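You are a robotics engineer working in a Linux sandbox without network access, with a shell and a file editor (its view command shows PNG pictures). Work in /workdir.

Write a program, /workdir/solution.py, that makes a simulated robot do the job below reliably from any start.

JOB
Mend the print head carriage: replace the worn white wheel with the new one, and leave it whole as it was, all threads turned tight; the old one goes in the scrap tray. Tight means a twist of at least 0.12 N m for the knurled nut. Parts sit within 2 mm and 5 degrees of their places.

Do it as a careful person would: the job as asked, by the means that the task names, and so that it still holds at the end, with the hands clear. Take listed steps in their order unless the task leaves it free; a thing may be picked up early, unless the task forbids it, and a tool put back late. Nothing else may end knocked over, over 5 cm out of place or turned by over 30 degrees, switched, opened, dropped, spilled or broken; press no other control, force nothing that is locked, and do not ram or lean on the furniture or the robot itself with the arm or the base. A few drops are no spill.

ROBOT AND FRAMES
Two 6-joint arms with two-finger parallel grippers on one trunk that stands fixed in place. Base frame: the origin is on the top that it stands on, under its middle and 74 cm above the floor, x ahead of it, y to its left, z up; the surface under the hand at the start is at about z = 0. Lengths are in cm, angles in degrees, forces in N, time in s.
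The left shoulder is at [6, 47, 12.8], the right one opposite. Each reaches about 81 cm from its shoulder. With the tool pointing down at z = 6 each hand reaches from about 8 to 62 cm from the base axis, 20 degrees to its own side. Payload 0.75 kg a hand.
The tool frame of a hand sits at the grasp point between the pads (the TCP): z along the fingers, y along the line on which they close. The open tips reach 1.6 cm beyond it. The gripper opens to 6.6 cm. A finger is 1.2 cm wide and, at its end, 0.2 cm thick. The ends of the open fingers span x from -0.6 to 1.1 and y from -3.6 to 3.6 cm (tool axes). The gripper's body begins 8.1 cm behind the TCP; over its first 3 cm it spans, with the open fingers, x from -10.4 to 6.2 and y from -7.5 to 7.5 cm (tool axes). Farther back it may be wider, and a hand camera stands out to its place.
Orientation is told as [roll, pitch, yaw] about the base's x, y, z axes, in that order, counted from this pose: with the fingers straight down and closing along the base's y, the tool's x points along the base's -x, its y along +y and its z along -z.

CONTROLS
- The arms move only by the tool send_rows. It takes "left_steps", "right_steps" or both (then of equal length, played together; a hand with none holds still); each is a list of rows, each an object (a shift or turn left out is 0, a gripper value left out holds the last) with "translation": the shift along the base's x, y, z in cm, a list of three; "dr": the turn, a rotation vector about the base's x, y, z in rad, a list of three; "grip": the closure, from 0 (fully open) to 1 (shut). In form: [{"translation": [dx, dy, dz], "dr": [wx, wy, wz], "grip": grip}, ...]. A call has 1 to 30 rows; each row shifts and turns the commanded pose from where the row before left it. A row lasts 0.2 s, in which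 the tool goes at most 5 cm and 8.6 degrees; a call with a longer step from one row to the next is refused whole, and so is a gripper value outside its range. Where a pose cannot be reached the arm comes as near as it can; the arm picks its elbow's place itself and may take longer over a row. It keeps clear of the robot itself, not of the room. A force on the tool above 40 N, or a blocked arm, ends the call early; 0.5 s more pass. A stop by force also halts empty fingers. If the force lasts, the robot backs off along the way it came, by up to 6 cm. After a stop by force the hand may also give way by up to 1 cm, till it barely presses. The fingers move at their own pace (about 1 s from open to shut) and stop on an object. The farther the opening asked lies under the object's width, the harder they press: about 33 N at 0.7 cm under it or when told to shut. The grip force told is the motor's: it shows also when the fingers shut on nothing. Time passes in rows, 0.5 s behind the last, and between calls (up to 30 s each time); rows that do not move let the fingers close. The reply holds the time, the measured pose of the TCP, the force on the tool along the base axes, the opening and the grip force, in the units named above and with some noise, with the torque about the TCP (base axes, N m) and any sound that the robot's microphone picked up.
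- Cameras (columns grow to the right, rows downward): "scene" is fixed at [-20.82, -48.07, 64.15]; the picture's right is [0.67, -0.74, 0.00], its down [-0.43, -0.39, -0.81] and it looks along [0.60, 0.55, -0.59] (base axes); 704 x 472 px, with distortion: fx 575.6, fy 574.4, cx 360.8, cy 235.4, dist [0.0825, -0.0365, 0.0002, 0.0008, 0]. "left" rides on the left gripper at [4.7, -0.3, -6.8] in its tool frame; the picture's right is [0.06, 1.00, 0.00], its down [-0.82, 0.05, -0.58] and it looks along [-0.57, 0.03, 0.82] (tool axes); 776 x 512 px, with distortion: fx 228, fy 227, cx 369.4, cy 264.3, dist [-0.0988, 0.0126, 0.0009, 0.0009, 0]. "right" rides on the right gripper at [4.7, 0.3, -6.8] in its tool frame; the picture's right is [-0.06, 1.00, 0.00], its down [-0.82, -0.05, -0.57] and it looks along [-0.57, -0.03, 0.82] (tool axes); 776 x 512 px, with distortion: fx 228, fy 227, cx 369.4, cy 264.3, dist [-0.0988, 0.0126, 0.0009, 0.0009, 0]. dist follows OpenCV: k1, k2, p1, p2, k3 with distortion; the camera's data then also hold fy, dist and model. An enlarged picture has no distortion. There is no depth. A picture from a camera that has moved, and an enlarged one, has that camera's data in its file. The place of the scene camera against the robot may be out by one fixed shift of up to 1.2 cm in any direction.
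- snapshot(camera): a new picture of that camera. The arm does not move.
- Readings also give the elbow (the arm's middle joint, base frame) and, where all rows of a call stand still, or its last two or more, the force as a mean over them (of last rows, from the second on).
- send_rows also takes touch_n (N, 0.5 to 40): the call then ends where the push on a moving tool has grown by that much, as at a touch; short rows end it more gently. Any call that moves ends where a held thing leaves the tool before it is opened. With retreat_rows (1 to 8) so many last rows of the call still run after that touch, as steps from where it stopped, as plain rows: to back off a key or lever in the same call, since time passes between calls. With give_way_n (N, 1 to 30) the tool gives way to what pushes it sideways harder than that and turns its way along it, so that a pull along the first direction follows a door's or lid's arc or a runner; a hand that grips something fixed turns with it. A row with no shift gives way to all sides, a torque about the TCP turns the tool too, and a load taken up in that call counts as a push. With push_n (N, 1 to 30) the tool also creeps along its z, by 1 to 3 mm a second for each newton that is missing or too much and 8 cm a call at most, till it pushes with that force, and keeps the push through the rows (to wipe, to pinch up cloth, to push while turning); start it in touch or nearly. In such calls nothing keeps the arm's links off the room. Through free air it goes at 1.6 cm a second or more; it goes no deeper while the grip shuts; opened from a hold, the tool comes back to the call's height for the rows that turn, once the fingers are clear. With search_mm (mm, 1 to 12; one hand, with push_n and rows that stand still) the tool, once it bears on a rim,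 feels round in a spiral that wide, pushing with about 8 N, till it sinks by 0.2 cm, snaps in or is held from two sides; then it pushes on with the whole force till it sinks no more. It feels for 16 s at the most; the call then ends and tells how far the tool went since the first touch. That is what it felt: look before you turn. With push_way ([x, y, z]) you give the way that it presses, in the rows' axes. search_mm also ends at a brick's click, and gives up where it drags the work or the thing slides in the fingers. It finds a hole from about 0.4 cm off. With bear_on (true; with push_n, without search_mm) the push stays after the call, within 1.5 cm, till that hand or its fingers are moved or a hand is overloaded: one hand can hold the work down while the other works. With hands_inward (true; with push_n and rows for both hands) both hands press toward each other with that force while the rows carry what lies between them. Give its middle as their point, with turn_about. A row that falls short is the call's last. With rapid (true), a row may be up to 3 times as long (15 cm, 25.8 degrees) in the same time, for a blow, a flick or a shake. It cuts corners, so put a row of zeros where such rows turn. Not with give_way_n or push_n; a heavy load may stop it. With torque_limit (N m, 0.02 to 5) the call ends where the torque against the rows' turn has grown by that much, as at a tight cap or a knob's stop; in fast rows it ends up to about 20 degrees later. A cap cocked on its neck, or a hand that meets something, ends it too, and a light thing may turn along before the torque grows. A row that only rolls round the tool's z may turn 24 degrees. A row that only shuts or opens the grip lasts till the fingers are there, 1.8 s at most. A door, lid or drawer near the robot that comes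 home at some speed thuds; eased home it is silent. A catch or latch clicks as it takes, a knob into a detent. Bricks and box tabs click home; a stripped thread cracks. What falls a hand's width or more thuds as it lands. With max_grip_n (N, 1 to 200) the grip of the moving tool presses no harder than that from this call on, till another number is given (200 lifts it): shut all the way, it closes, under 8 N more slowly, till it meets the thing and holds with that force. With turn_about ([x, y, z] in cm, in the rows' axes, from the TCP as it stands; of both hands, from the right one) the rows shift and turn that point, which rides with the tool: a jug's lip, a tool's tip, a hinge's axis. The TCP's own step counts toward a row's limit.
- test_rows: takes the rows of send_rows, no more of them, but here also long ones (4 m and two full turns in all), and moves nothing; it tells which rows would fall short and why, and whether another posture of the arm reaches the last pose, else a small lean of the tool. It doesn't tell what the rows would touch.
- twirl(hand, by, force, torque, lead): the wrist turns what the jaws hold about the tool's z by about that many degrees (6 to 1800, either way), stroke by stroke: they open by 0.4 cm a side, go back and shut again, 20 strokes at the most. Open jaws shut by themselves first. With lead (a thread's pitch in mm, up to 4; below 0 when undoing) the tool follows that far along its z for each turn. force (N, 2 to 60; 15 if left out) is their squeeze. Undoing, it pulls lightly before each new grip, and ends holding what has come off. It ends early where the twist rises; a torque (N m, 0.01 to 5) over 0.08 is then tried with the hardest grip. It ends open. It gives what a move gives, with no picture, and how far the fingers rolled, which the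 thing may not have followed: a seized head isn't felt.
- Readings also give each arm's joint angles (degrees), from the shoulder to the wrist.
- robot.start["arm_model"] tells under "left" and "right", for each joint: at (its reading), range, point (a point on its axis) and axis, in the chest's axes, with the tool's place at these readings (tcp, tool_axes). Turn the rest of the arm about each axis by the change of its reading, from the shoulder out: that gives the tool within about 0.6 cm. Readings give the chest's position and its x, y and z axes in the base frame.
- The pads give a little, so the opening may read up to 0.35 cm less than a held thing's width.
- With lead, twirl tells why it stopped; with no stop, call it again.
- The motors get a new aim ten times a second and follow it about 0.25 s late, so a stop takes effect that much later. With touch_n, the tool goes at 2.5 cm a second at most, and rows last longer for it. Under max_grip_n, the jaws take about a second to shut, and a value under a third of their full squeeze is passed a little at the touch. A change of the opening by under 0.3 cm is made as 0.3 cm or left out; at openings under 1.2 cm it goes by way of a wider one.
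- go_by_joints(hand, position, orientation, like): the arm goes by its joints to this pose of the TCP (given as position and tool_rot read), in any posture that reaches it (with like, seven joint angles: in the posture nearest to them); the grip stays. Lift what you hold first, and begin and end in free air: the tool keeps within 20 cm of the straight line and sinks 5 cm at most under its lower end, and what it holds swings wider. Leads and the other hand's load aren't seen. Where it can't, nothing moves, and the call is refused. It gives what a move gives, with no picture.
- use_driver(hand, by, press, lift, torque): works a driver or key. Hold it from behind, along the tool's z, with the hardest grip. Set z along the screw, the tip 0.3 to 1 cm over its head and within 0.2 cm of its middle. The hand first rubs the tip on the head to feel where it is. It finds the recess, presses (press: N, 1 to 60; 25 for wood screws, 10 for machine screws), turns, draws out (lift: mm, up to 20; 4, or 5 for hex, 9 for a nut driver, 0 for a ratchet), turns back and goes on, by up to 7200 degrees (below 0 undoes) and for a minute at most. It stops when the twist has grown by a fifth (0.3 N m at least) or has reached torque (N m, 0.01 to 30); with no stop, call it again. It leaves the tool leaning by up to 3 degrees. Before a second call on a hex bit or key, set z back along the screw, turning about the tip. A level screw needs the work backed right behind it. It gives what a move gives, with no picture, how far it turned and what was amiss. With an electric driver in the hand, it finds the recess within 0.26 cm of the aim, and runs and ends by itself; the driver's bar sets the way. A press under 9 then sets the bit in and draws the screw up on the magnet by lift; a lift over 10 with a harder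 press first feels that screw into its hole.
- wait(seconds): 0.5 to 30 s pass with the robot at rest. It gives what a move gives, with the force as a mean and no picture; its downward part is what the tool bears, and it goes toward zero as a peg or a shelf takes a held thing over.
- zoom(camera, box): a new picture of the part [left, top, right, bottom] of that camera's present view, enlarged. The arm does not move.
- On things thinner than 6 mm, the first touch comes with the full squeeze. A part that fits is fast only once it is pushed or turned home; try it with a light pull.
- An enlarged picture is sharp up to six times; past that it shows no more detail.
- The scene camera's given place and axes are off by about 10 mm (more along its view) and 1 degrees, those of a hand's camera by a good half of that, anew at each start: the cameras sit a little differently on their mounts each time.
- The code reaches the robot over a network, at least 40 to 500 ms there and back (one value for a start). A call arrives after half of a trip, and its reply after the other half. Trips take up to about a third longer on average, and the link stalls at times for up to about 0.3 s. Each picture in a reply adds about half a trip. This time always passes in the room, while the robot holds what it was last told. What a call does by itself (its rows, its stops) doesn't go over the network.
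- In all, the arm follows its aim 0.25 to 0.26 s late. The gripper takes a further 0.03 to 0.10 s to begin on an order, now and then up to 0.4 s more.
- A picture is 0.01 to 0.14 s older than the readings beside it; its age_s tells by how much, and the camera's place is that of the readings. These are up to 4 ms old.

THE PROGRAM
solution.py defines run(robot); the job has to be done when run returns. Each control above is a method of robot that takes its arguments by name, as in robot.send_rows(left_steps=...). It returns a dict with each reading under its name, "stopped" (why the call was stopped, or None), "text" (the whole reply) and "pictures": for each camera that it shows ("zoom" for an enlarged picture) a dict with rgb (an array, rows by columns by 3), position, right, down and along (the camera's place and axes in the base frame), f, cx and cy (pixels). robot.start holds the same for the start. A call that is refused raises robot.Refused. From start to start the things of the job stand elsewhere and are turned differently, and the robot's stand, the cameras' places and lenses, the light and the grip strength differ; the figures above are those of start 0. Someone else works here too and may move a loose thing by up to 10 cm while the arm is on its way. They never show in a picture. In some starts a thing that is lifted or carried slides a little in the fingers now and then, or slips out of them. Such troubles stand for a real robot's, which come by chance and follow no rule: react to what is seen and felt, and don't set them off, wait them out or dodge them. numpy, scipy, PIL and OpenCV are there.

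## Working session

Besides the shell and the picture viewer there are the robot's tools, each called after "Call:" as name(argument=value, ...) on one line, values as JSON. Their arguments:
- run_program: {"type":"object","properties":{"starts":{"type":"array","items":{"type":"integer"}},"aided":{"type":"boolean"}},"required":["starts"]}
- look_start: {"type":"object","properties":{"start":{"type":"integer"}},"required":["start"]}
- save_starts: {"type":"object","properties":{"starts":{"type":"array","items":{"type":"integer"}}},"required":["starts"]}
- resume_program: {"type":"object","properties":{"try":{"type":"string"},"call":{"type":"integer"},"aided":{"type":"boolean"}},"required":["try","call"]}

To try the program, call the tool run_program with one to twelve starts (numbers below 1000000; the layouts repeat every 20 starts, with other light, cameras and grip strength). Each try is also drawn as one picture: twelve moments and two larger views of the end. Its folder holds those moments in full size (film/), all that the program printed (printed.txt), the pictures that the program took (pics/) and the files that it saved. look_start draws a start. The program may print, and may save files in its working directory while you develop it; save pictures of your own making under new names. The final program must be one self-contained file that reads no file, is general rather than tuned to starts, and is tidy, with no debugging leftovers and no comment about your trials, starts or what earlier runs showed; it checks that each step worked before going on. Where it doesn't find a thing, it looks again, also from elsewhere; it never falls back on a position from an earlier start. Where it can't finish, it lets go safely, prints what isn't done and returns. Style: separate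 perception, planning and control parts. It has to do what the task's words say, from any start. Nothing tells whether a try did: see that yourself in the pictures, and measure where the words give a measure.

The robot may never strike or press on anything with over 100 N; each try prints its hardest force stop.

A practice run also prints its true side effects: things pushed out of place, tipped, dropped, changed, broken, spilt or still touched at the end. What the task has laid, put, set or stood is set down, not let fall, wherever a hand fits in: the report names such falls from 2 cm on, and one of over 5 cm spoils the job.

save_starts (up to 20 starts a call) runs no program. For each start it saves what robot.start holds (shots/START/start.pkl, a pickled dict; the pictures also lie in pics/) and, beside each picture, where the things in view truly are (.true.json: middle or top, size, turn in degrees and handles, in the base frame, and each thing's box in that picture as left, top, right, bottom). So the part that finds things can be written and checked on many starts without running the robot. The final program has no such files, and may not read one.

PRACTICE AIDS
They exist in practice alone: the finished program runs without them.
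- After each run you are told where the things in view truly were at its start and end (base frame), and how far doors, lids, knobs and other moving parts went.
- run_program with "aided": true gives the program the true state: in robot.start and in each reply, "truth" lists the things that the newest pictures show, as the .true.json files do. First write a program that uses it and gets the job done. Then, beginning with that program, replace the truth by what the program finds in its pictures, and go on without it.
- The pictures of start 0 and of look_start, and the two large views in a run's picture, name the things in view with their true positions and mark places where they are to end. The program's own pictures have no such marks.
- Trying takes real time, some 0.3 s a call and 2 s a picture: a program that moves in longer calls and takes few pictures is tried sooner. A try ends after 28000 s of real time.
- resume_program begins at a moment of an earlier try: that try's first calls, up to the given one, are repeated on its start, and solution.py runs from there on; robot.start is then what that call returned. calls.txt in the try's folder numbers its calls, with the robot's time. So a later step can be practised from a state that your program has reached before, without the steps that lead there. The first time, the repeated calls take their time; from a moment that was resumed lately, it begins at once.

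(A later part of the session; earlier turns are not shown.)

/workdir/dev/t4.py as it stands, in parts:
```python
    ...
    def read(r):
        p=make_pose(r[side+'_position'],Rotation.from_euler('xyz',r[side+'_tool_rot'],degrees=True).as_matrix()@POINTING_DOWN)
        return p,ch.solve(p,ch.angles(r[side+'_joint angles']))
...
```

Call:
run_program(starts=[563205,148026,772947,331568,690189,257410,915031,404852,836128,129533,581417,746200])

```text
start 563205: the program ran to its end; ended at 1251 s after 881 calls; force stops 0; side effects: none; picture: runs/040_start563205/film.png
truly, at the start (base frame, cm): wheel middle [32.5, -9.0, 0.5], turned -155.0 degrees; wheel middle [27.0, 2.6, 6.0], turned -90.0 degrees; wheel middle [27.0, -2.6, 6.0], turned -90.0 degrees; wheel brace middle [24.0, 0.0, 7.4], turned -90.0 degrees; knurled nut middle [21.0, 0.0, 9.1], turned -90.0 degrees; knurled nut middle [27.0, 2.6, 9.1], turned -90.0 degrees; knurled nut middle [27.0, -2.6, 9.1], turned -90.0 degrees; worn white wheel middle [21.0, 0.0, 6.0], turned -90.0 degrees; scrap top [25.4, 12.3, 0.4], turned 172.0 degrees; scrap tray middle [25.4, 12.3, 1.1], turned 172.0 degrees; carriage leaflet middle [52.0, 4.7, 13.3], turned -81.0 degrees; spare print head middle [24.0, 0.0, 5.3], turned -90.0 degrees; motor pinion middle [29.0, -37.0, 0.7], turned -90.0 degrees; belt pulley middle [36.5, -37.5, 0.7], turned -90.0 degrees; double gear middle [21.0, -36.0, 1.2], turned -90.0 degrees; output gear middle [30.0, -45.0, 2.0], turned -90.0 degrees
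truly, at the end (base frame, cm): wheel middle [21.0, 0.1, 6.0], turned 83.0 degrees; wheel middle [27.0, 2.6, 6.0], turned -90.0 degrees; wheel middle [26.9, -2.6, 6.0], turned -91.0 degrees; wheel brace middle [24.0, 0.0, 7.4], turned -91.0 degrees; knurled nut middle [21.0, 0.0, 9.1], turned -93.0 degrees; knurled nut middle [27.0, 2.6, 9.1], turned 85.0 degrees; knurled nut middle [27.0, -2.6, 9.1], turned 72.0 degrees; worn white wheel middle [26.0, 12.3, 0.9], turned 8.0 degrees; scrap top [26.1, 12.2, 0.4], turned 172.0 degrees; double gear middle [21.0, -36.0, 1.2], turned -90.0 degrees; double gear middle [21.0, -45.0, 1.2], turned -90.0 degrees; motor pinion middle [29.0, -37.0, 0.7], turned -90.0 degrees; motor shaft middle [22.5, -56.4, 6.9], turned to -0.0 degrees (shut 0.0, open 360.0); output gear middle [30.0, -45.0, 2.0], turned -90.0 degrees; belt pulley middle [36.5, -37.5, 0.7], turned -90.0 degrees; gearbox frame middle [22.5, -62.0, 6.1], turned -90.0 degrees
truly, parts that move: motor shaft turns from 0 (shut) to 360 (open) degrees: -0 at the start, -0 to -0 on the way, -0 at the end
The wheel is replaced and the nuts are tight.

start 148026: the program ran to its end; ended at 1317 s after 830 calls; force stops 0; side effects: none; picture: runs/040_start148026/film.png
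truly, at the start (base frame, cm): wheel middle [15.2, 14.8, 0.5], turned -152.0 degrees; wheel middle [27.0, 7.6, 6.0], turned -90.0 degrees; wheel middle [27.0, 2.4, 6.0], turned -90.0 degrees; wheel brace middle [24.0, 5.0, 7.4], turned -90.0 degrees; knurled nut middle [21.0, 5.0, 9.1], turned -90.0 degrees; knurled nut middle [27.0, 7.6, 9.1], turned -90.0 degrees; knurled nut middle [27.0, 2.4, 9.1], turned -90.0 degrees; worn white wheel middle [21.0, 5.0, 6.0], turned -90.0 degrees; scrap top [25.0, 22.0, 0.4], turned -90.0 degrees; spare print head middle [24.0, 5.0, 5.3], turned -90.0 degrees; carriage leaflet middle [47.2, 1.1, 13.3], turned -102.0 degrees; scrap tray middle [25.0, 22.0, 1.1], turned -90.0 degrees; double gear middle [21.0, -31.0, 1.2], turned -90.0 degrees; motor pinion middle [29.0, -32.0, 0.7], turned -90.0 degrees; belt pulley middle [36.5, -32.5, 0.7], turned -90.0 degrees
truly, at the end (base frame, cm): wheel middle [21.0, 5.1, 6.0], turned -92.0 degrees; wheel middle [27.0, 7.6, 6.0], turned -90.0 degrees; wheel middle [27.0, 2.5, 6.0], turned -90.0 degrees; wheel brace middle [24.0, 5.1, 7.4], turned -90.0 degrees; knurled nut middle [21.0, 5.0, 9.1], turned -65.0 degrees; knurled nut middle [27.0, 7.7, 9.1], turned 44.0 degrees; knurled nut middle [27.0, 2.5, 9.1], turned -76.0 degrees; worn white wheel middle [25.2, 21.8, 0.9], turned -74.0 degrees; scrap top [25.0, 22.0, 0.4], turned -90.0 degrees; motor shaft middle [22.5, -51.4, 6.9], turned to -0.0 degrees (shut 0.0, open 360.0); double gear middle [21.0, -31.0, 1.2], turned -90.0 degrees; double gear middle [21.0, -40.0, 1.2], turned -90.0 degrees; motor pinion middle [29.0, -32.0, 0.7], turned -90.0 degrees; output gear middle [30.0, -40.0, 2.0], turned -90.0 degrees; scrap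 tray middle [25.0, 22.0, 1.1], turned -90.0 degrees; gearbox frame middle [22.5, -57.0, 6.1], turned -90.0 degrees
truly, parts that move: motor shaft turns from 0 (shut) to 360 (open) degrees: -0 at the start, -0 to -0 on the way, -0 at the end
Trouble (pick up nut 2): nut 2 is not where it was
The wheel is replaced and the nuts are tight.

start 772947: the program ran to its end; ended at 1227 s after 831 calls; force stops 0; side effects: none; picture: runs/040_start772947/film.png
truly, at the start (base frame, cm): wheel middle [41.2, 7.5, 0.5], turned 79.0 degrees; wheel middle [32.0, 2.6, 6.0], turned -90.0 degrees; wheel middle [32.0, -2.6, 6.0], turned -90.0 degrees; wheel brace middle [29.0, 0.0, 7.4], turned -90.0 degrees; knurled nut middle [26.0, 0.0, 9.1], turned -90.0 degrees; knurled nut middle [32.0, 2.6, 9.1], turned -90.0 degrees; knurled nut middle [32.0, -2.6, 9.1], turned -90.0 degrees; worn white wheel middle [26.0, 0.0, 6.0], turned -90.0 degrees; scrap top [30.0, 17.0, 0.4], turned -90.0 degrees; spare print head middle [29.0, 0.0, 5.3], turned -90.0 degrees; scrap tray middle [30.0, 17.0, 1.1], turned -90.0 degrees; carriage leaflet middle [58.8, 10.6, 13.3], turned -98.0 degrees; double gear middle [26.0, -36.0, 1.2], turned -90.0 degrees; motor pinion middle [34.0, -37.0, 0.7], turned -90.0 degrees; belt pulley middle [41.5, -37.5, 0.7], turned -90.0 degrees
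truly, at the end (base frame, cm): wheel middle [26.0, 0.1, 6.0], turned 17.0 degrees; wheel middle [32.0, 2.6, 6.0], turned -90.0 degrees; wheel middle [32.0, -2.6, 6.0], turned -91.0 degrees; wheel brace middle [29.0, 0.0, 7.4], turned -91.0 degrees; knurled nut middle [26.0, 0.0, 9.1], turned -63.0 degrees; knurled nut middle [32.0, 2.6, 9.1], turned 71.0 degrees; knurled nut middle [32.0, -2.6, 9.1], turned -64.0 degrees; worn white wheel middle [30.2, 17.1, 0.9], turned -74.0 degrees; scrap top [30.0, 17.0, 0.4], turned -90.0 degrees; double gear middle [26.0, -36.0, 1.2], turned -90.0 degrees; double gear middle [26.0, -45.0, 1.2], turned -90.0 degrees; motor shaft middle [27.5, -56.4, 6.9], turned to -0.0 degrees (shut 0.0, open 360.0); motor pinion middle [34.0, -37.0, 0.7], turned -90.0 degrees; output gear middle [35.0, -45.0, 2.0], turned -90.0 degrees; scrap tray middle [30.0, 17.0, 1.1], turned -90.0 degrees; belt pulley middle [41.5, -37.5, 0.7], turned -90.0 degrees
truly, parts that move: motor shaft turns from 0 (shut) to 360 (open) degrees: -0 at the start, -0 to -0 on the way, -0 at the end
The wheel is replaced and the nuts are tight.

start 331568: the program ran to its end; ended at 1169 s after 894 calls; force stops 0; side effects: none; picture: runs/040_start331568/film.png
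truly, at the start (base frame, cm): wheel middle [38.2, 8.5, 0.5], turned 159.0 degrees; wheel middle [27.0, 2.6, 6.0], turned -90.0 degrees; wheel middle [27.0, -2.6, 6.0], turned -90.0 degrees; wheel brace middle [24.0, 0.0, 7.4], turned -90.0 degrees; knurled nut middle [21.0, 0.0, 9.1], turned -90.0 degrees; knurled nut middle [27.0, 2.6, 9.1], turned -90.0 degrees; knurled nut middle [27.0, -2.6, 9.1], turned -90.0 degrees; worn white wheel middle [21.0, 0.0, 6.0], turned -90.0 degrees; scrap top [25.0, 17.0, 0.4], turned -90.0 degrees; carriage leaflet middle [51.4, -6.1, 13.3], turned -90.0 degrees; spare print head middle [24.0, 0.0, 5.3], turned -90.0 degrees; scrap tray middle [25.0, 17.0, 1.1], turned -90.0 degrees; motor pinion middle [29.0, -37.0, 0.7], turned -90.0 degrees; belt pulley middle [36.5, -37.5, 0.7], turned -90.0 degrees; double gear middle [21.0, -36.0, 1.2], turned -90.0 degrees; output gear middle [30.0, -45.0, 2.0], turned -90.0 degrees
truly, at the end (base frame, cm): wheel middle [21.0, 0.1, 6.0], turned 161.0 degrees; wheel middle [27.0, 2.6, 6.0], turned -90.0 degrees; wheel middle [26.9, -2.6, 6.0], turned -91.0 degrees; wheel brace middle [24.0, 0.0, 7.4], turned -91.0 degrees; knurled nut middle [21.0, 0.0, 9.1], turned -122.0 degrees; knurled nut middle [27.0, 2.6, 9.1], turned 135.0 degrees; knurled nut middle [27.0, -2.6, 9.1], turned -44.0 degrees; worn white wheel middle [25.2, 17.1, 0.9], turned -84.0 degrees; scrap top [25.0, 17.0, 0.4], turned -90.0 degrees; double gear middle [21.0, -36.0, 1.2], turned -90.0 degrees; double gear middle [21.0, -45.0, 1.2], turned -90.0 degrees; motor shaft middle [22.5, -56.4, 6.9], turned to -0.0 degrees (shut 0.0, open 360.0); motor pinion middle [29.0, -37.0, 0.7], turned -90.0 degrees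; output gear middle [30.0, -45.0, 2.0], turned -90.0 degrees; scrap tray middle [25.0, 17.0, 1.1], turned -90.0 degrees; belt pulley middle [36.5, -37.5, 0.7], turned -90.0 degrees
truly, parts that move: motor shaft turns from 0 (shut) to 360 (open) degrees: -0 at the start, -0 to -0 on the way, -0 at the end
Trouble (pick up nut 3): nut 3 is not where it was
The wheel is replaced and the nuts are tight.

start 690189: the program ran to its end; ended at 1205 s after 855 calls; force stops 0; side effects: none; picture: runs/040_start690189/film.png
truly, at the start (base frame, cm): wheel middle [21.3, -15.1, 0.5], turned 164.0 degrees; wheel middle [27.0, 2.6, 6.0], turned -90.0 degrees; wheel middle [27.0, -2.6, 6.0], turned -90.0 degrees; wheel brace middle [24.0, 0.0, 7.4], turned -90.0 degrees; knurled nut middle [21.0, 0.0, 9.1], turned -90.0 degrees; knurled nut middle [27.0, 2.6, 9.1], turned -90.0 degrees; knurled nut middle [27.0, -2.6, 9.1], turned -90.0 degrees; worn white wheel middle [21.0, 0.0, 6.0], turned -90.0 degrees; scrap top [26.4, 12.4, 0.4], turned 173.0 degrees; scrap tray middle [26.4, 12.4, 1.1], turned 173.0 degrees; spare print head middle [24.0, 0.0, 5.3], turned -90.0 degrees; carriage leaflet middle [52.8, -0.9, 13.3], turned -93.0 degrees; motor pinion middle [29.0, -37.0, 0.7], turned -90.0 degrees; belt pulley middle [36.5, -37.5, 0.7], turned -90.0 degrees; double gear middle [21.0, -36.0, 1.2], turned -90.0 degrees; output gear middle [30.0, -45.0, 2.0], turned -90.0 degrees
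truly, at the end (base frame, cm): wheel middle [21.0, 0.0, 6.0], turned 146.0 degrees; wheel middle [27.0, 2.6, 6.0], turned -90.0 degrees; wheel middle [26.9, -2.6, 6.0], turned -91.0 degrees; wheel brace middle [24.0, 0.0, 7.4], turned -91.0 degrees; knurled nut middle [21.0, 0.0, 9.1], turned -79.0 degrees; knurled nut middle [27.0, 2.6, 9.1], turned 84.0 degrees; knurled nut middle [27.0, -2.6, 9.1], turned 132.0 degrees; worn white wheel middle [26.5, 12.2, 0.9], turned -7.0 degrees; scrap top [26.4, 12.4, 0.4], turned 173.0 degrees; double gear middle [21.0, -36.0, 1.2], turned -90.0 degrees; double gear middle [21.0, -45.0, 1.2], turned -90.0 degrees; motor pinion middle [29.0, -37.0, 0.7], turned -90.0 degrees; motor shaft middle [22.5, -56.4, 6.9], turned to -0.0 degrees (shut 0.0, open 360.0); output gear middle [30.0, -45.0, 2.0], turned -90.0 degrees; belt pulley middle [36.5, -37.5, 0.7], turned -90.0 degrees; gearbox frame middle [22.5, -62.0, 6.1], turned -90.0 degrees
truly, parts that move: motor shaft turns from 0 (shut) to 360 (open) degrees: -0 at the start, -0 to -0 on the way, -0 at the end
The wheel is replaced and the nuts are tight.

start 257410: the program ran to its end; ended at 1130 s after 834 calls; force stops 0; side effects: none; picture: runs/040_start257410/film.png
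truly, at the start (base frame, cm): wheel middle [31.0, -21.4, 0.5], turned -74.0 degrees; wheel middle [32.0, -2.4, 6.0], turned -90.0 degrees; wheel middle [32.0, -7.6, 6.0], turned -90.0 degrees; wheel brace middle [29.0, -5.0, 7.4], turned -90.0 degrees; knurled nut middle [26.0, -5.0, 9.1], turned -90.0 degrees; knurled nut middle [32.0, -2.4, 9.1], turned -90.0 degrees; knurled nut middle [32.0, -7.6, 9.1], turned -90.0 degrees; worn white wheel middle [26.0, -5.0, 6.0], turned -90.0 degrees; scrap top [30.0, 12.0, 0.4], turned -90.0 degrees; scrap tray middle [30.0, 12.0, 1.1], turned -90.0 degrees; belt pulley middle [41.5, -42.5, 0.7], turned -90.0 degrees; motor pinion middle [34.0, -42.0, 0.7], turned -90.0 degrees; spare print head middle [29.0, -5.0, 5.3], turned -90.0 degrees; double gear middle [26.0, -41.0, 1.2], turned -90.0 degrees; ball bearing middle [43.0, -50.5, 0.5], turned -90.0 degrees; output gear middle [35.0, -50.0, 2.0], turned -90.0 degrees
truly, at the end (base frame, cm): wheel middle [26.0, -5.0, 6.0], turned 121.0 degrees; wheel middle [32.1, -2.4, 6.0], turned -91.0 degrees; wheel middle [32.0, -7.6, 6.0], turned -91.0 degrees; wheel brace middle [29.0, -5.0, 7.4], turned -91.0 degrees; knurled nut middle [26.0, -5.0, 9.1], turned 74.0 degrees; knurled nut middle [32.0, -2.4, 9.1], turned 73.0 degrees; knurled nut middle [32.0, -7.6, 9.1], turned 74.0 degrees; worn white wheel middle [30.3, 12.7, 0.9], turned 98.0 degrees; scrap top [30.1, 11.7, 0.4], turned -90.0 degrees; double gear middle [26.0, -41.0, 1.2], turned -90.0 degrees; double gear middle [26.0, -50.0, 1.2], turned -90.0 degrees; motor pinion middle [34.0, -42.0, 0.7], turned -90.0 degrees; motor shaft middle [27.5, -61.4, 6.9], turned to -0.0 degrees (shut 0.0, open 360.0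); output gear middle [35.0, -50.0, 2.0], turned -90.0 degrees; belt pulley middle [41.5, -42.5, 0.7], turned -90.0 degrees; scrap tray middle [30.1, 11.7, 1.1], turned -90.0 degrees
truly, parts that move: motor shaft turns from 0 (shut) to 360 (open) degrees: -0 at the start, -0 to -0 on the way, -0 at the end
The wheel is replaced and the nuts are tight.

start 915031: the program ran to its end; ended at 1378 s after 847 calls; force stops 0; side effects: none; picture: runs/040_start915031/film.png
truly, at the start (base frame, cm): wheel middle [24.2, -19.0, 0.5], turned -90.0 degrees; wheel middle [32.0, 2.6, 6.0], turned -90.0 degrees; wheel middle [32.0, -2.6, 6.0], turned -90.0 degrees; wheel brace middle [29.0, 0.0, 7.4], turned -90.0 degrees; knurled nut middle [26.0, 0.0, 9.1], turned -90.0 degrees; knurled nut middle [32.0, 2.6, 9.1], turned -90.0 degrees; knurled nut middle [32.0, -2.6, 9.1], turned -90.0 degrees; worn white wheel middle [26.0, 0.0, 6.0], turned -90.0 degrees; scrap top [40.4, 2.4, 0.4], turned -75.0 degrees; spare print head middle [29.0, 0.0, 5.3], turned -90.0 degrees; scrap tray middle [40.4, 2.4, 1.1], turned -75.0 degrees; carriage leaflet middle [60.6, 10.5, 13.3], turned -89.0 degrees; double gear middle [26.0, -36.0, 1.2], turned -90.0 degrees; motor pinion middle [34.0, -37.0, 0.7], turned -90.0 degrees; belt pulley middle [41.5, -37.5, 0.7], turned -90.0 degrees; output gear middle [35.0, -45.0, 2.0], turned -90.0 degrees
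truly, at the end (base frame, cm): wheel middle [26.0, 0.0, 6.0], turned -93.0 degrees; wheel middle [32.0, 2.6, 6.0], turned -89.0 degrees; wheel middle [32.0, -2.6, 6.0], turned -90.0 degrees; wheel brace middle [29.0, 0.0, 7.4], turned -90.0 degrees; knurled nut middle [26.0, 0.0, 9.1], turned -18.0 degrees; knurled nut middle [32.0, 2.6, 9.1], turned 150.0 degrees; knurled nut middle [32.0, -2.6, 9.1], turned -95.0 degrees; worn white wheel middle [40.4, 2.2, 0.9], turned -45.0 degrees; scrap top [40.4, 2.4, 0.4], turned -75.0 degrees; double gear middle [26.0, -36.0, 1.2], turned -90.0 degrees; double gear middle [26.0, -45.0, 1.2], turned -90.0 degrees; motor shaft middle [27.5, -56.4, 6.9], turned to -0.0 degrees (shut 0.0, open 360.0); motor pinion middle [34.0, -37.0, 0.7], turned -90.0 degrees; output gear middle [35.0, -45.0, 2.0], turned -90.0 degrees; belt pulley middle [41.5, -37.5, 0.7], turned -90.0 degrees; gearbox frame middle [27.5, -62.0, 6.1], turned -90.0 degrees
truly, parts that move: motor shaft turns from 0 (shut) to 360 (open) degrees: -0 at the start, -0 to -0 on the way, -0 at the end
The wheel is replaced and the nuts are tight.

start 404852: the program ran to its end; ended at 1161 s after 829 calls; force stops 0; side effects: none; picture: runs/040_start404852/film.png
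truly, at the start (base frame, cm): wheel middle [16.0, -13.7, 0.5], turned 18.0 degrees; wheel middle [27.0, 2.6, 6.0], turned -90.0 degrees; wheel middle [27.0, -2.6, 6.0], turned -90.0 degrees; wheel brace middle [24.0, 0.0, 7.4], turned -90.0 degrees; knurled nut middle [21.0, 0.0, 9.1], turned -90.0 degrees; knurled nut middle [27.0, 2.6, 9.1], turned -90.0 degrees; knurled nut middle [27.0, -2.6, 9.1], turned -90.0 degrees; worn white wheel middle [21.0, 0.0, 6.0], turned -90.0 degrees; scrap top [25.0, 17.0, 0.4], turned -90.0 degrees; carriage leaflet middle [46.4, -5.2, 13.3], turned -79.0 degrees; spare print head middle [24.0, 0.0, 5.3], turned -90.0 degrees; scrap tray middle [25.0, 17.0, 1.1], turned -90.0 degrees; motor pinion middle [29.0, -37.0, 0.7], turned -90.0 degrees; double gear middle [21.0, -36.0, 1.2], turned -90.0 degrees; belt pulley middle [36.5, -37.5, 0.7], turned -90.0 degrees; output gear middle [30.0, -45.0, 2.0], turned -90.0 degrees
truly, at the end (base frame, cm): wheel middle [21.0, 0.1, 6.0], turned 47.0 degrees; wheel middle [27.0, 2.6, 6.0], turned -89.0 degrees; wheel middle [26.9, -2.6, 6.0], turned -90.0 degrees; wheel brace middle [24.0, 0.0, 7.4], turned -90.0 degrees; knurled nut middle [21.0, 0.0, 9.1], turned -74.0 degrees; knurled nut middle [27.0, 2.6, 9.1], turned 58.0 degrees; knurled nut middle [27.0, -2.6, 9.1], turned 90.0 degrees; worn white wheel middle [25.0, 17.2, 0.9], turned -73.0 degrees; scrap top [25.0, 17.4, 0.4], turned -90.0 degrees; double gear middle [21.0, -36.0, 1.2], turned -90.0 degrees; double gear middle [21.0, -45.0, 1.2], turned -90.0 degrees; motor pinion middle [29.0, -37.0, 0.7], turned -90.0 degrees; motor shaft middle [22.5, -56.4, 6.9], turned to -0.0 degrees (shut 0.0, open 360.0); output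 gear middle [30.0, -45.0, 2.0], turned -90.0 degrees; scrap tray middle [25.0, 17.4, 1.1], turned -90.0 degrees; belt pulley middle [36.5, -37.5, 0.7], turned -90.0 degrees
truly, parts that move: motor shaft turns from 0 (shut) to 360 (open) degrees: -0 at the start, -0 to -0 on the way, -0 at the end
The wheel is replaced and the nuts are tight.

start 836128: the program ran to its end; ended at 1123 s after 851 calls; force stops 0; side effects: none; picture: runs/040_start836128/film.png
truly, at the start (base frame, cm): wheel middle [38.2, 8.5, 0.5], turned 159.0 degrees; wheel middle [27.0, 2.6, 6.0], turned -90.0 degrees; wheel middle [27.0, -2.6, 6.0], turned -90.0 degrees; wheel brace middle [24.0, 0.0, 7.4], turned -90.0 degrees; knurled nut middle [21.0, 0.0, 9.1], turned -90.0 degrees; knurled nut middle [27.0, 2.6, 9.1], turned -90.0 degrees; knurled nut middle [27.0, -2.6, 9.1], turned -90.0 degrees; worn white wheel middle [21.0, 0.0, 6.0], turned -90.0 degrees; scrap top [25.0, 17.0, 0.4], turned -90.0 degrees; spare print head middle [24.0, 0.0, 5.3], turned -90.0 degrees; scrap tray middle [25.0, 17.0, 1.1], turned -90.0 degrees; carriage leaflet middle [51.4, -6.1, 13.3], turned -90.0 degrees; double gear middle [21.0, -36.0, 1.2], turned -90.0 degrees; motor pinion middle [29.0, -37.0, 0.7], turned -90.0 degrees; belt pulley middle [36.5, -37.5, 0.7], turned -90.0 degrees
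truly, at the end (base frame, cm): wheel middle [21.0, 0.1, 6.0], turned -168.0 degrees; wheel middle [27.0, 2.6, 6.0], turned -90.0 degrees; wheel middle [27.0, -2.6, 6.0], turned -91.0 degrees; wheel brace middle [24.0, 0.0, 7.4], turned -90.0 degrees; knurled nut middle [21.0, 0.0, 9.1], turned -106.0 degrees; knurled nut middle [27.0, 2.6, 9.1], turned 90.0 degrees; knurled nut middle [27.0, -2.6, 9.1], turned -91.0 degrees; worn white wheel middle [25.2, 17.1, 0.9], turned -77.0 degrees; scrap top [25.0, 17.0, 0.4], turned -90.0 degrees; double gear middle [21.0, -36.0, 1.2], turned -90.0 degrees; double gear middle [21.0, -45.0, 1.2], turned -90.0 degrees; motor shaft middle [22.5, -56.4, 6.9], turned to -0.0 degrees (shut 0.0, open 360.0); motor pinion middle [29.0, -37.0, 0.7], turned -90.0 degrees; output gear middle [30.0, -45.0, 2.0], turned -90.0 degrees; scrap tray middle [25.0, 17.0, 1.1], turned -90.0 degrees; belt pulley middle [36.5, -37.5, 0.7], turned -90.0 degrees
truly, parts that move: motor shaft turns from 0 (shut) to 360 (open) degrees: -0 at the start, -0 to -0 on the way, -0 at the end
The wheel is replaced and the nuts are tight.

start 129533: the program ran to its end; ended at 1242 s after 824 calls; force stops 0; side effects: none; picture: runs/040_start129533/film.png
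truly, at the start (base frame, cm): wheel middle [14.2, -10.4, 0.5], turned 144.0 degrees; wheel middle [32.0, -2.4, 6.0], turned -90.0 degrees; wheel middle [32.0, -7.6, 6.0], turned -90.0 degrees; wheel brace middle [29.0, -5.0, 7.4], turned -90.0 degrees; knurled nut middle [26.0, -5.0, 9.1], turned -90.0 degrees; knurled nut middle [32.0, -2.4, 9.1], turned -90.0 degrees; knurled nut middle [32.0, -7.6, 9.1], turned -90.0 degrees; worn white wheel middle [26.0, -5.0, 6.0], turned -90.0 degrees; scrap top [30.0, 12.0, 0.4], turned -90.0 degrees; scrap tray middle [30.0, 12.0, 1.1], turned -90.0 degrees; spare print head middle [29.0, -5.0, 5.3], turned -90.0 degrees; carriage leaflet middle [55.6, 4.1, 13.3], turned -77.0 degrees; motor pinion middle [34.0, -42.0, 0.7], turned -90.0 degrees; double gear middle [26.0, -41.0, 1.2], turned -90.0 degrees; belt pulley middle [41.5, -42.5, 0.7], turned -90.0 degrees; output gear middle [35.0, -50.0, 2.0], turned -90.0 degrees
truly, at the end (base frame, cm): wheel middle [26.0, -5.0, 6.0], turned 49.0 degrees; wheel middle [32.0, -2.4, 6.0], turned -89.0 degrees; wheel middle [32.0, -7.6, 6.0], turned -91.0 degrees; wheel brace middle [29.0, -5.0, 7.4], turned -91.0 degrees; knurled nut middle [26.0, -5.0, 9.1], turned 61.0 degrees; knurled nut middle [32.0, -2.4, 9.1], turned 74.0 degrees; knurled nut middle [32.0, -7.6, 9.1], turned 75.0 degrees; worn white wheel middle [30.5, 13.1, 0.9], turned -28.0 degrees; scrap top [30.1, 12.2, 0.4], turned -90.0 degrees; double gear middle [26.0, -41.0, 1.2], turned -90.0 degrees; double gear middle [26.0, -50.0, 1.2], turned -90.0 degrees; motor pinion middle [34.0, -42.0, 0.7], turned -90.0 degrees; motor shaft middle [27.5, -61.4, 6.9], turned to -0.0 degrees (shut 0.0, open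 360.0); output gear middle [35.0, -50.0, 2.0], turned -90.0 degrees; scrap tray middle [30.1, 12.2, 1.1], turned -90.0 degrees; belt pulley middle [41.5, -42.5, 0.7], turned -90.0 degrees
truly, parts that move: motor shaft turns from 0 (shut) to 360 (open) degrees: -0 at the start, -0 to -0 on the way, -0 at the end
The wheel is replaced and the nuts are tight.

start 581417: the program ran to its end; ended at 1116 s after 849 calls; force stops 0; side effects: none; picture: runs/040_start581417/film.png
truly, at the start (base frame, cm): wheel middle [25.4, -28.5, 0.5], turned -93.0 degrees; wheel middle [32.0, -7.4, 6.0], turned -90.0 degrees; wheel middle [32.0, -12.6, 6.0], turned -90.0 degrees; wheel brace middle [29.0, -10.0, 7.4], turned -90.0 degrees; knurled nut middle [26.0, -10.0, 9.1], turned -90.0 degrees; knurled nut middle [32.0, -7.4, 9.1], turned -90.0 degrees; knurled nut middle [32.0, -12.6, 9.1], turned -90.0 degrees; worn white wheel middle [26.0, -10.0, 6.0], turned -90.0 degrees; scrap top [30.0, 7.0, 0.4], turned -90.0 degrees; spare print head middle [29.0, -10.0, 5.3], turned -90.0 degrees; scrap tray middle [30.0, 7.0, 1.1], turned -90.0 degrees; carriage leaflet middle [52.2, -0.6, 13.3], turned -108.0 degrees; double gear middle [26.0, -46.0, 1.2], turned -90.0 degrees; motor pinion middle [34.0, -47.0, 0.7], turned -90.0 degrees; belt pulley middle [41.5, -47.5, 0.7], turned -90.0 degrees; double gear middle [26.0, -55.0, 1.2], turned -90.0 degrees
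truly, at the end (base frame, cm): wheel middle [26.0, -10.0, 6.0], turned 146.0 degrees; wheel middle [32.0, -7.4, 6.0], turned -91.0 degrees; wheel middle [31.9, -12.6, 6.0], turned -91.0 degrees; wheel brace middle [29.0, -10.0, 7.4], turned -91.0 degrees; knurled nut middle [26.0, -10.0, 9.1], turned 74.0 degrees; knurled nut middle [32.0, -7.4, 9.1], turned 60.0 degrees; knurled nut middle [32.0, -12.6, 9.1], turned 72.0 degrees; worn white wheel middle [30.2, 7.4, 0.9], turned 63.0 degrees; scrap top [30.0, 7.0, 0.4], turned -90.0 degrees; double gear middle [26.0, -46.0, 1.2], turned -90.0 degrees; motor pinion middle [34.0, -47.0, 0.7], turned -90.0 degrees; double gear middle [26.0, -55.0, 1.2], turned -90.0 degrees; spare print head middle [29.0, -10.0, 5.3], turned -90.0 degrees; belt pulley middle [41.5, -47.5, 0.7], turned -90.0 degrees; motor shaft middle [27.5, -66.4, 6.9], turned to -0.0 degrees (shut 0.0, open 360.0); scrap tray middle [30.0, 7.0, 1.1], turned -90.0 degrees
truly, parts that move: motor shaft turns from 0 (shut) to 360 (open) degrees: -0 at the start, -0 to -0 on the way, -0 at the end
The wheel is replaced and the nuts are tight.

start 746200: the program ran to its end; ended at 1044 s after 796 calls; force stops 0; side effects: none; picture: runs/040_start746200/film.png
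truly, at the start (base frame, cm): wheel middle [22.4, -24.5, 0.5], turned 137.0 degrees; wheel middle [27.0, -7.4, 6.0], turned -90.0 degrees; wheel middle [27.0, -12.6, 6.0], turned -90.0 degrees; wheel brace middle [24.0, -10.0, 7.4], turned -90.0 degrees; knurled nut middle [21.0, -10.0, 9.1], turned -90.0 degrees; knurled nut middle [27.0, -7.4, 9.1], turned -90.0 degrees; knurled nut middle [27.0, -12.6, 9.1], turned -90.0 degrees; worn white wheel middle [21.0, -10.0, 6.0], turned -90.0 degrees; scrap top [37.1, -7.6, 0.4], turned 36.0 degrees; spare print head middle [24.0, -10.0, 5.3], turned -90.0 degrees; scrap tray middle [37.1, -7.6, 1.1], turned 36.0 degrees; carriage leaflet middle [56.8, 0.9, 13.3], turned -92.0 degrees; motor pinion middle [29.0, -47.0, 0.7], turned -90.0 degrees; double gear middle [21.0, -46.0, 1.2], turned -90.0 degrees; belt pulley middle [36.5, -47.5, 0.7], turned -90.0 degrees; output gear middle [30.0, -55.0, 2.0], turned -90.0 degrees
truly, at the end (base frame, cm): wheel middle [21.0, -9.9, 6.0], turned -135.0 degrees; wheel middle [27.0, -7.4, 6.0], turned -91.0 degrees; wheel middle [27.0, -12.6, 6.0], turned -91.0 degrees; wheel brace middle [24.0, -10.0, 7.4], turned -91.0 degrees; knurled nut middle [21.0, -10.0, 9.1], turned 75.0 degrees; knurled nut middle [27.0, -7.4, 9.1], turned 74.0 degrees; knurled nut middle [27.0, -12.6, 9.1], turned 72.0 degrees; worn white wheel middle [37.2, -7.5, 0.9], turned -173.0 degrees; scrap top [37.1, -7.6, 0.4], turned 36.0 degrees; double gear middle [21.0, -46.0, 1.2], turned -90.0 degrees; motor pinion middle [29.0, -47.0, 0.7], turned -90.0 degrees; double gear middle [21.0, -55.0, 1.2], turned -90.0 degrees; belt pulley middle [36.5, -47.5, 0.7], turned -90.0 degrees; output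 gear middle [30.0, -55.0, 2.0], turned -90.0 degrees; spare print head middle [24.0, -10.0, 5.3], turned -91.0 degrees; motor shaft middle [22.5, -66.4, 6.9], turned to -0.0 degrees (shut 0.0, open 360.0)
truly, parts that move: motor shaft turns from 0 (shut) to 360 (open) degrees: -0 at the start, -0 to -0 on the way, -0 at the end
The wheel is replaced and the nuts are tight.
```

```bash
cd /workdir && cmp solution.py final_039.py && echo "identical to the tested build" && wc -l solution.py && python3 -c "import ast; ast.parse(open('solution.py').read()); print('parses')" && (grep -nE "\bopen\(|np\.load|pickle|imread|imwrite|truth" solution.py || echo "no file access, no use of truth")
```

```text
identical to the tested build
1907 solution.py
parses
no file access, no use of truth
```

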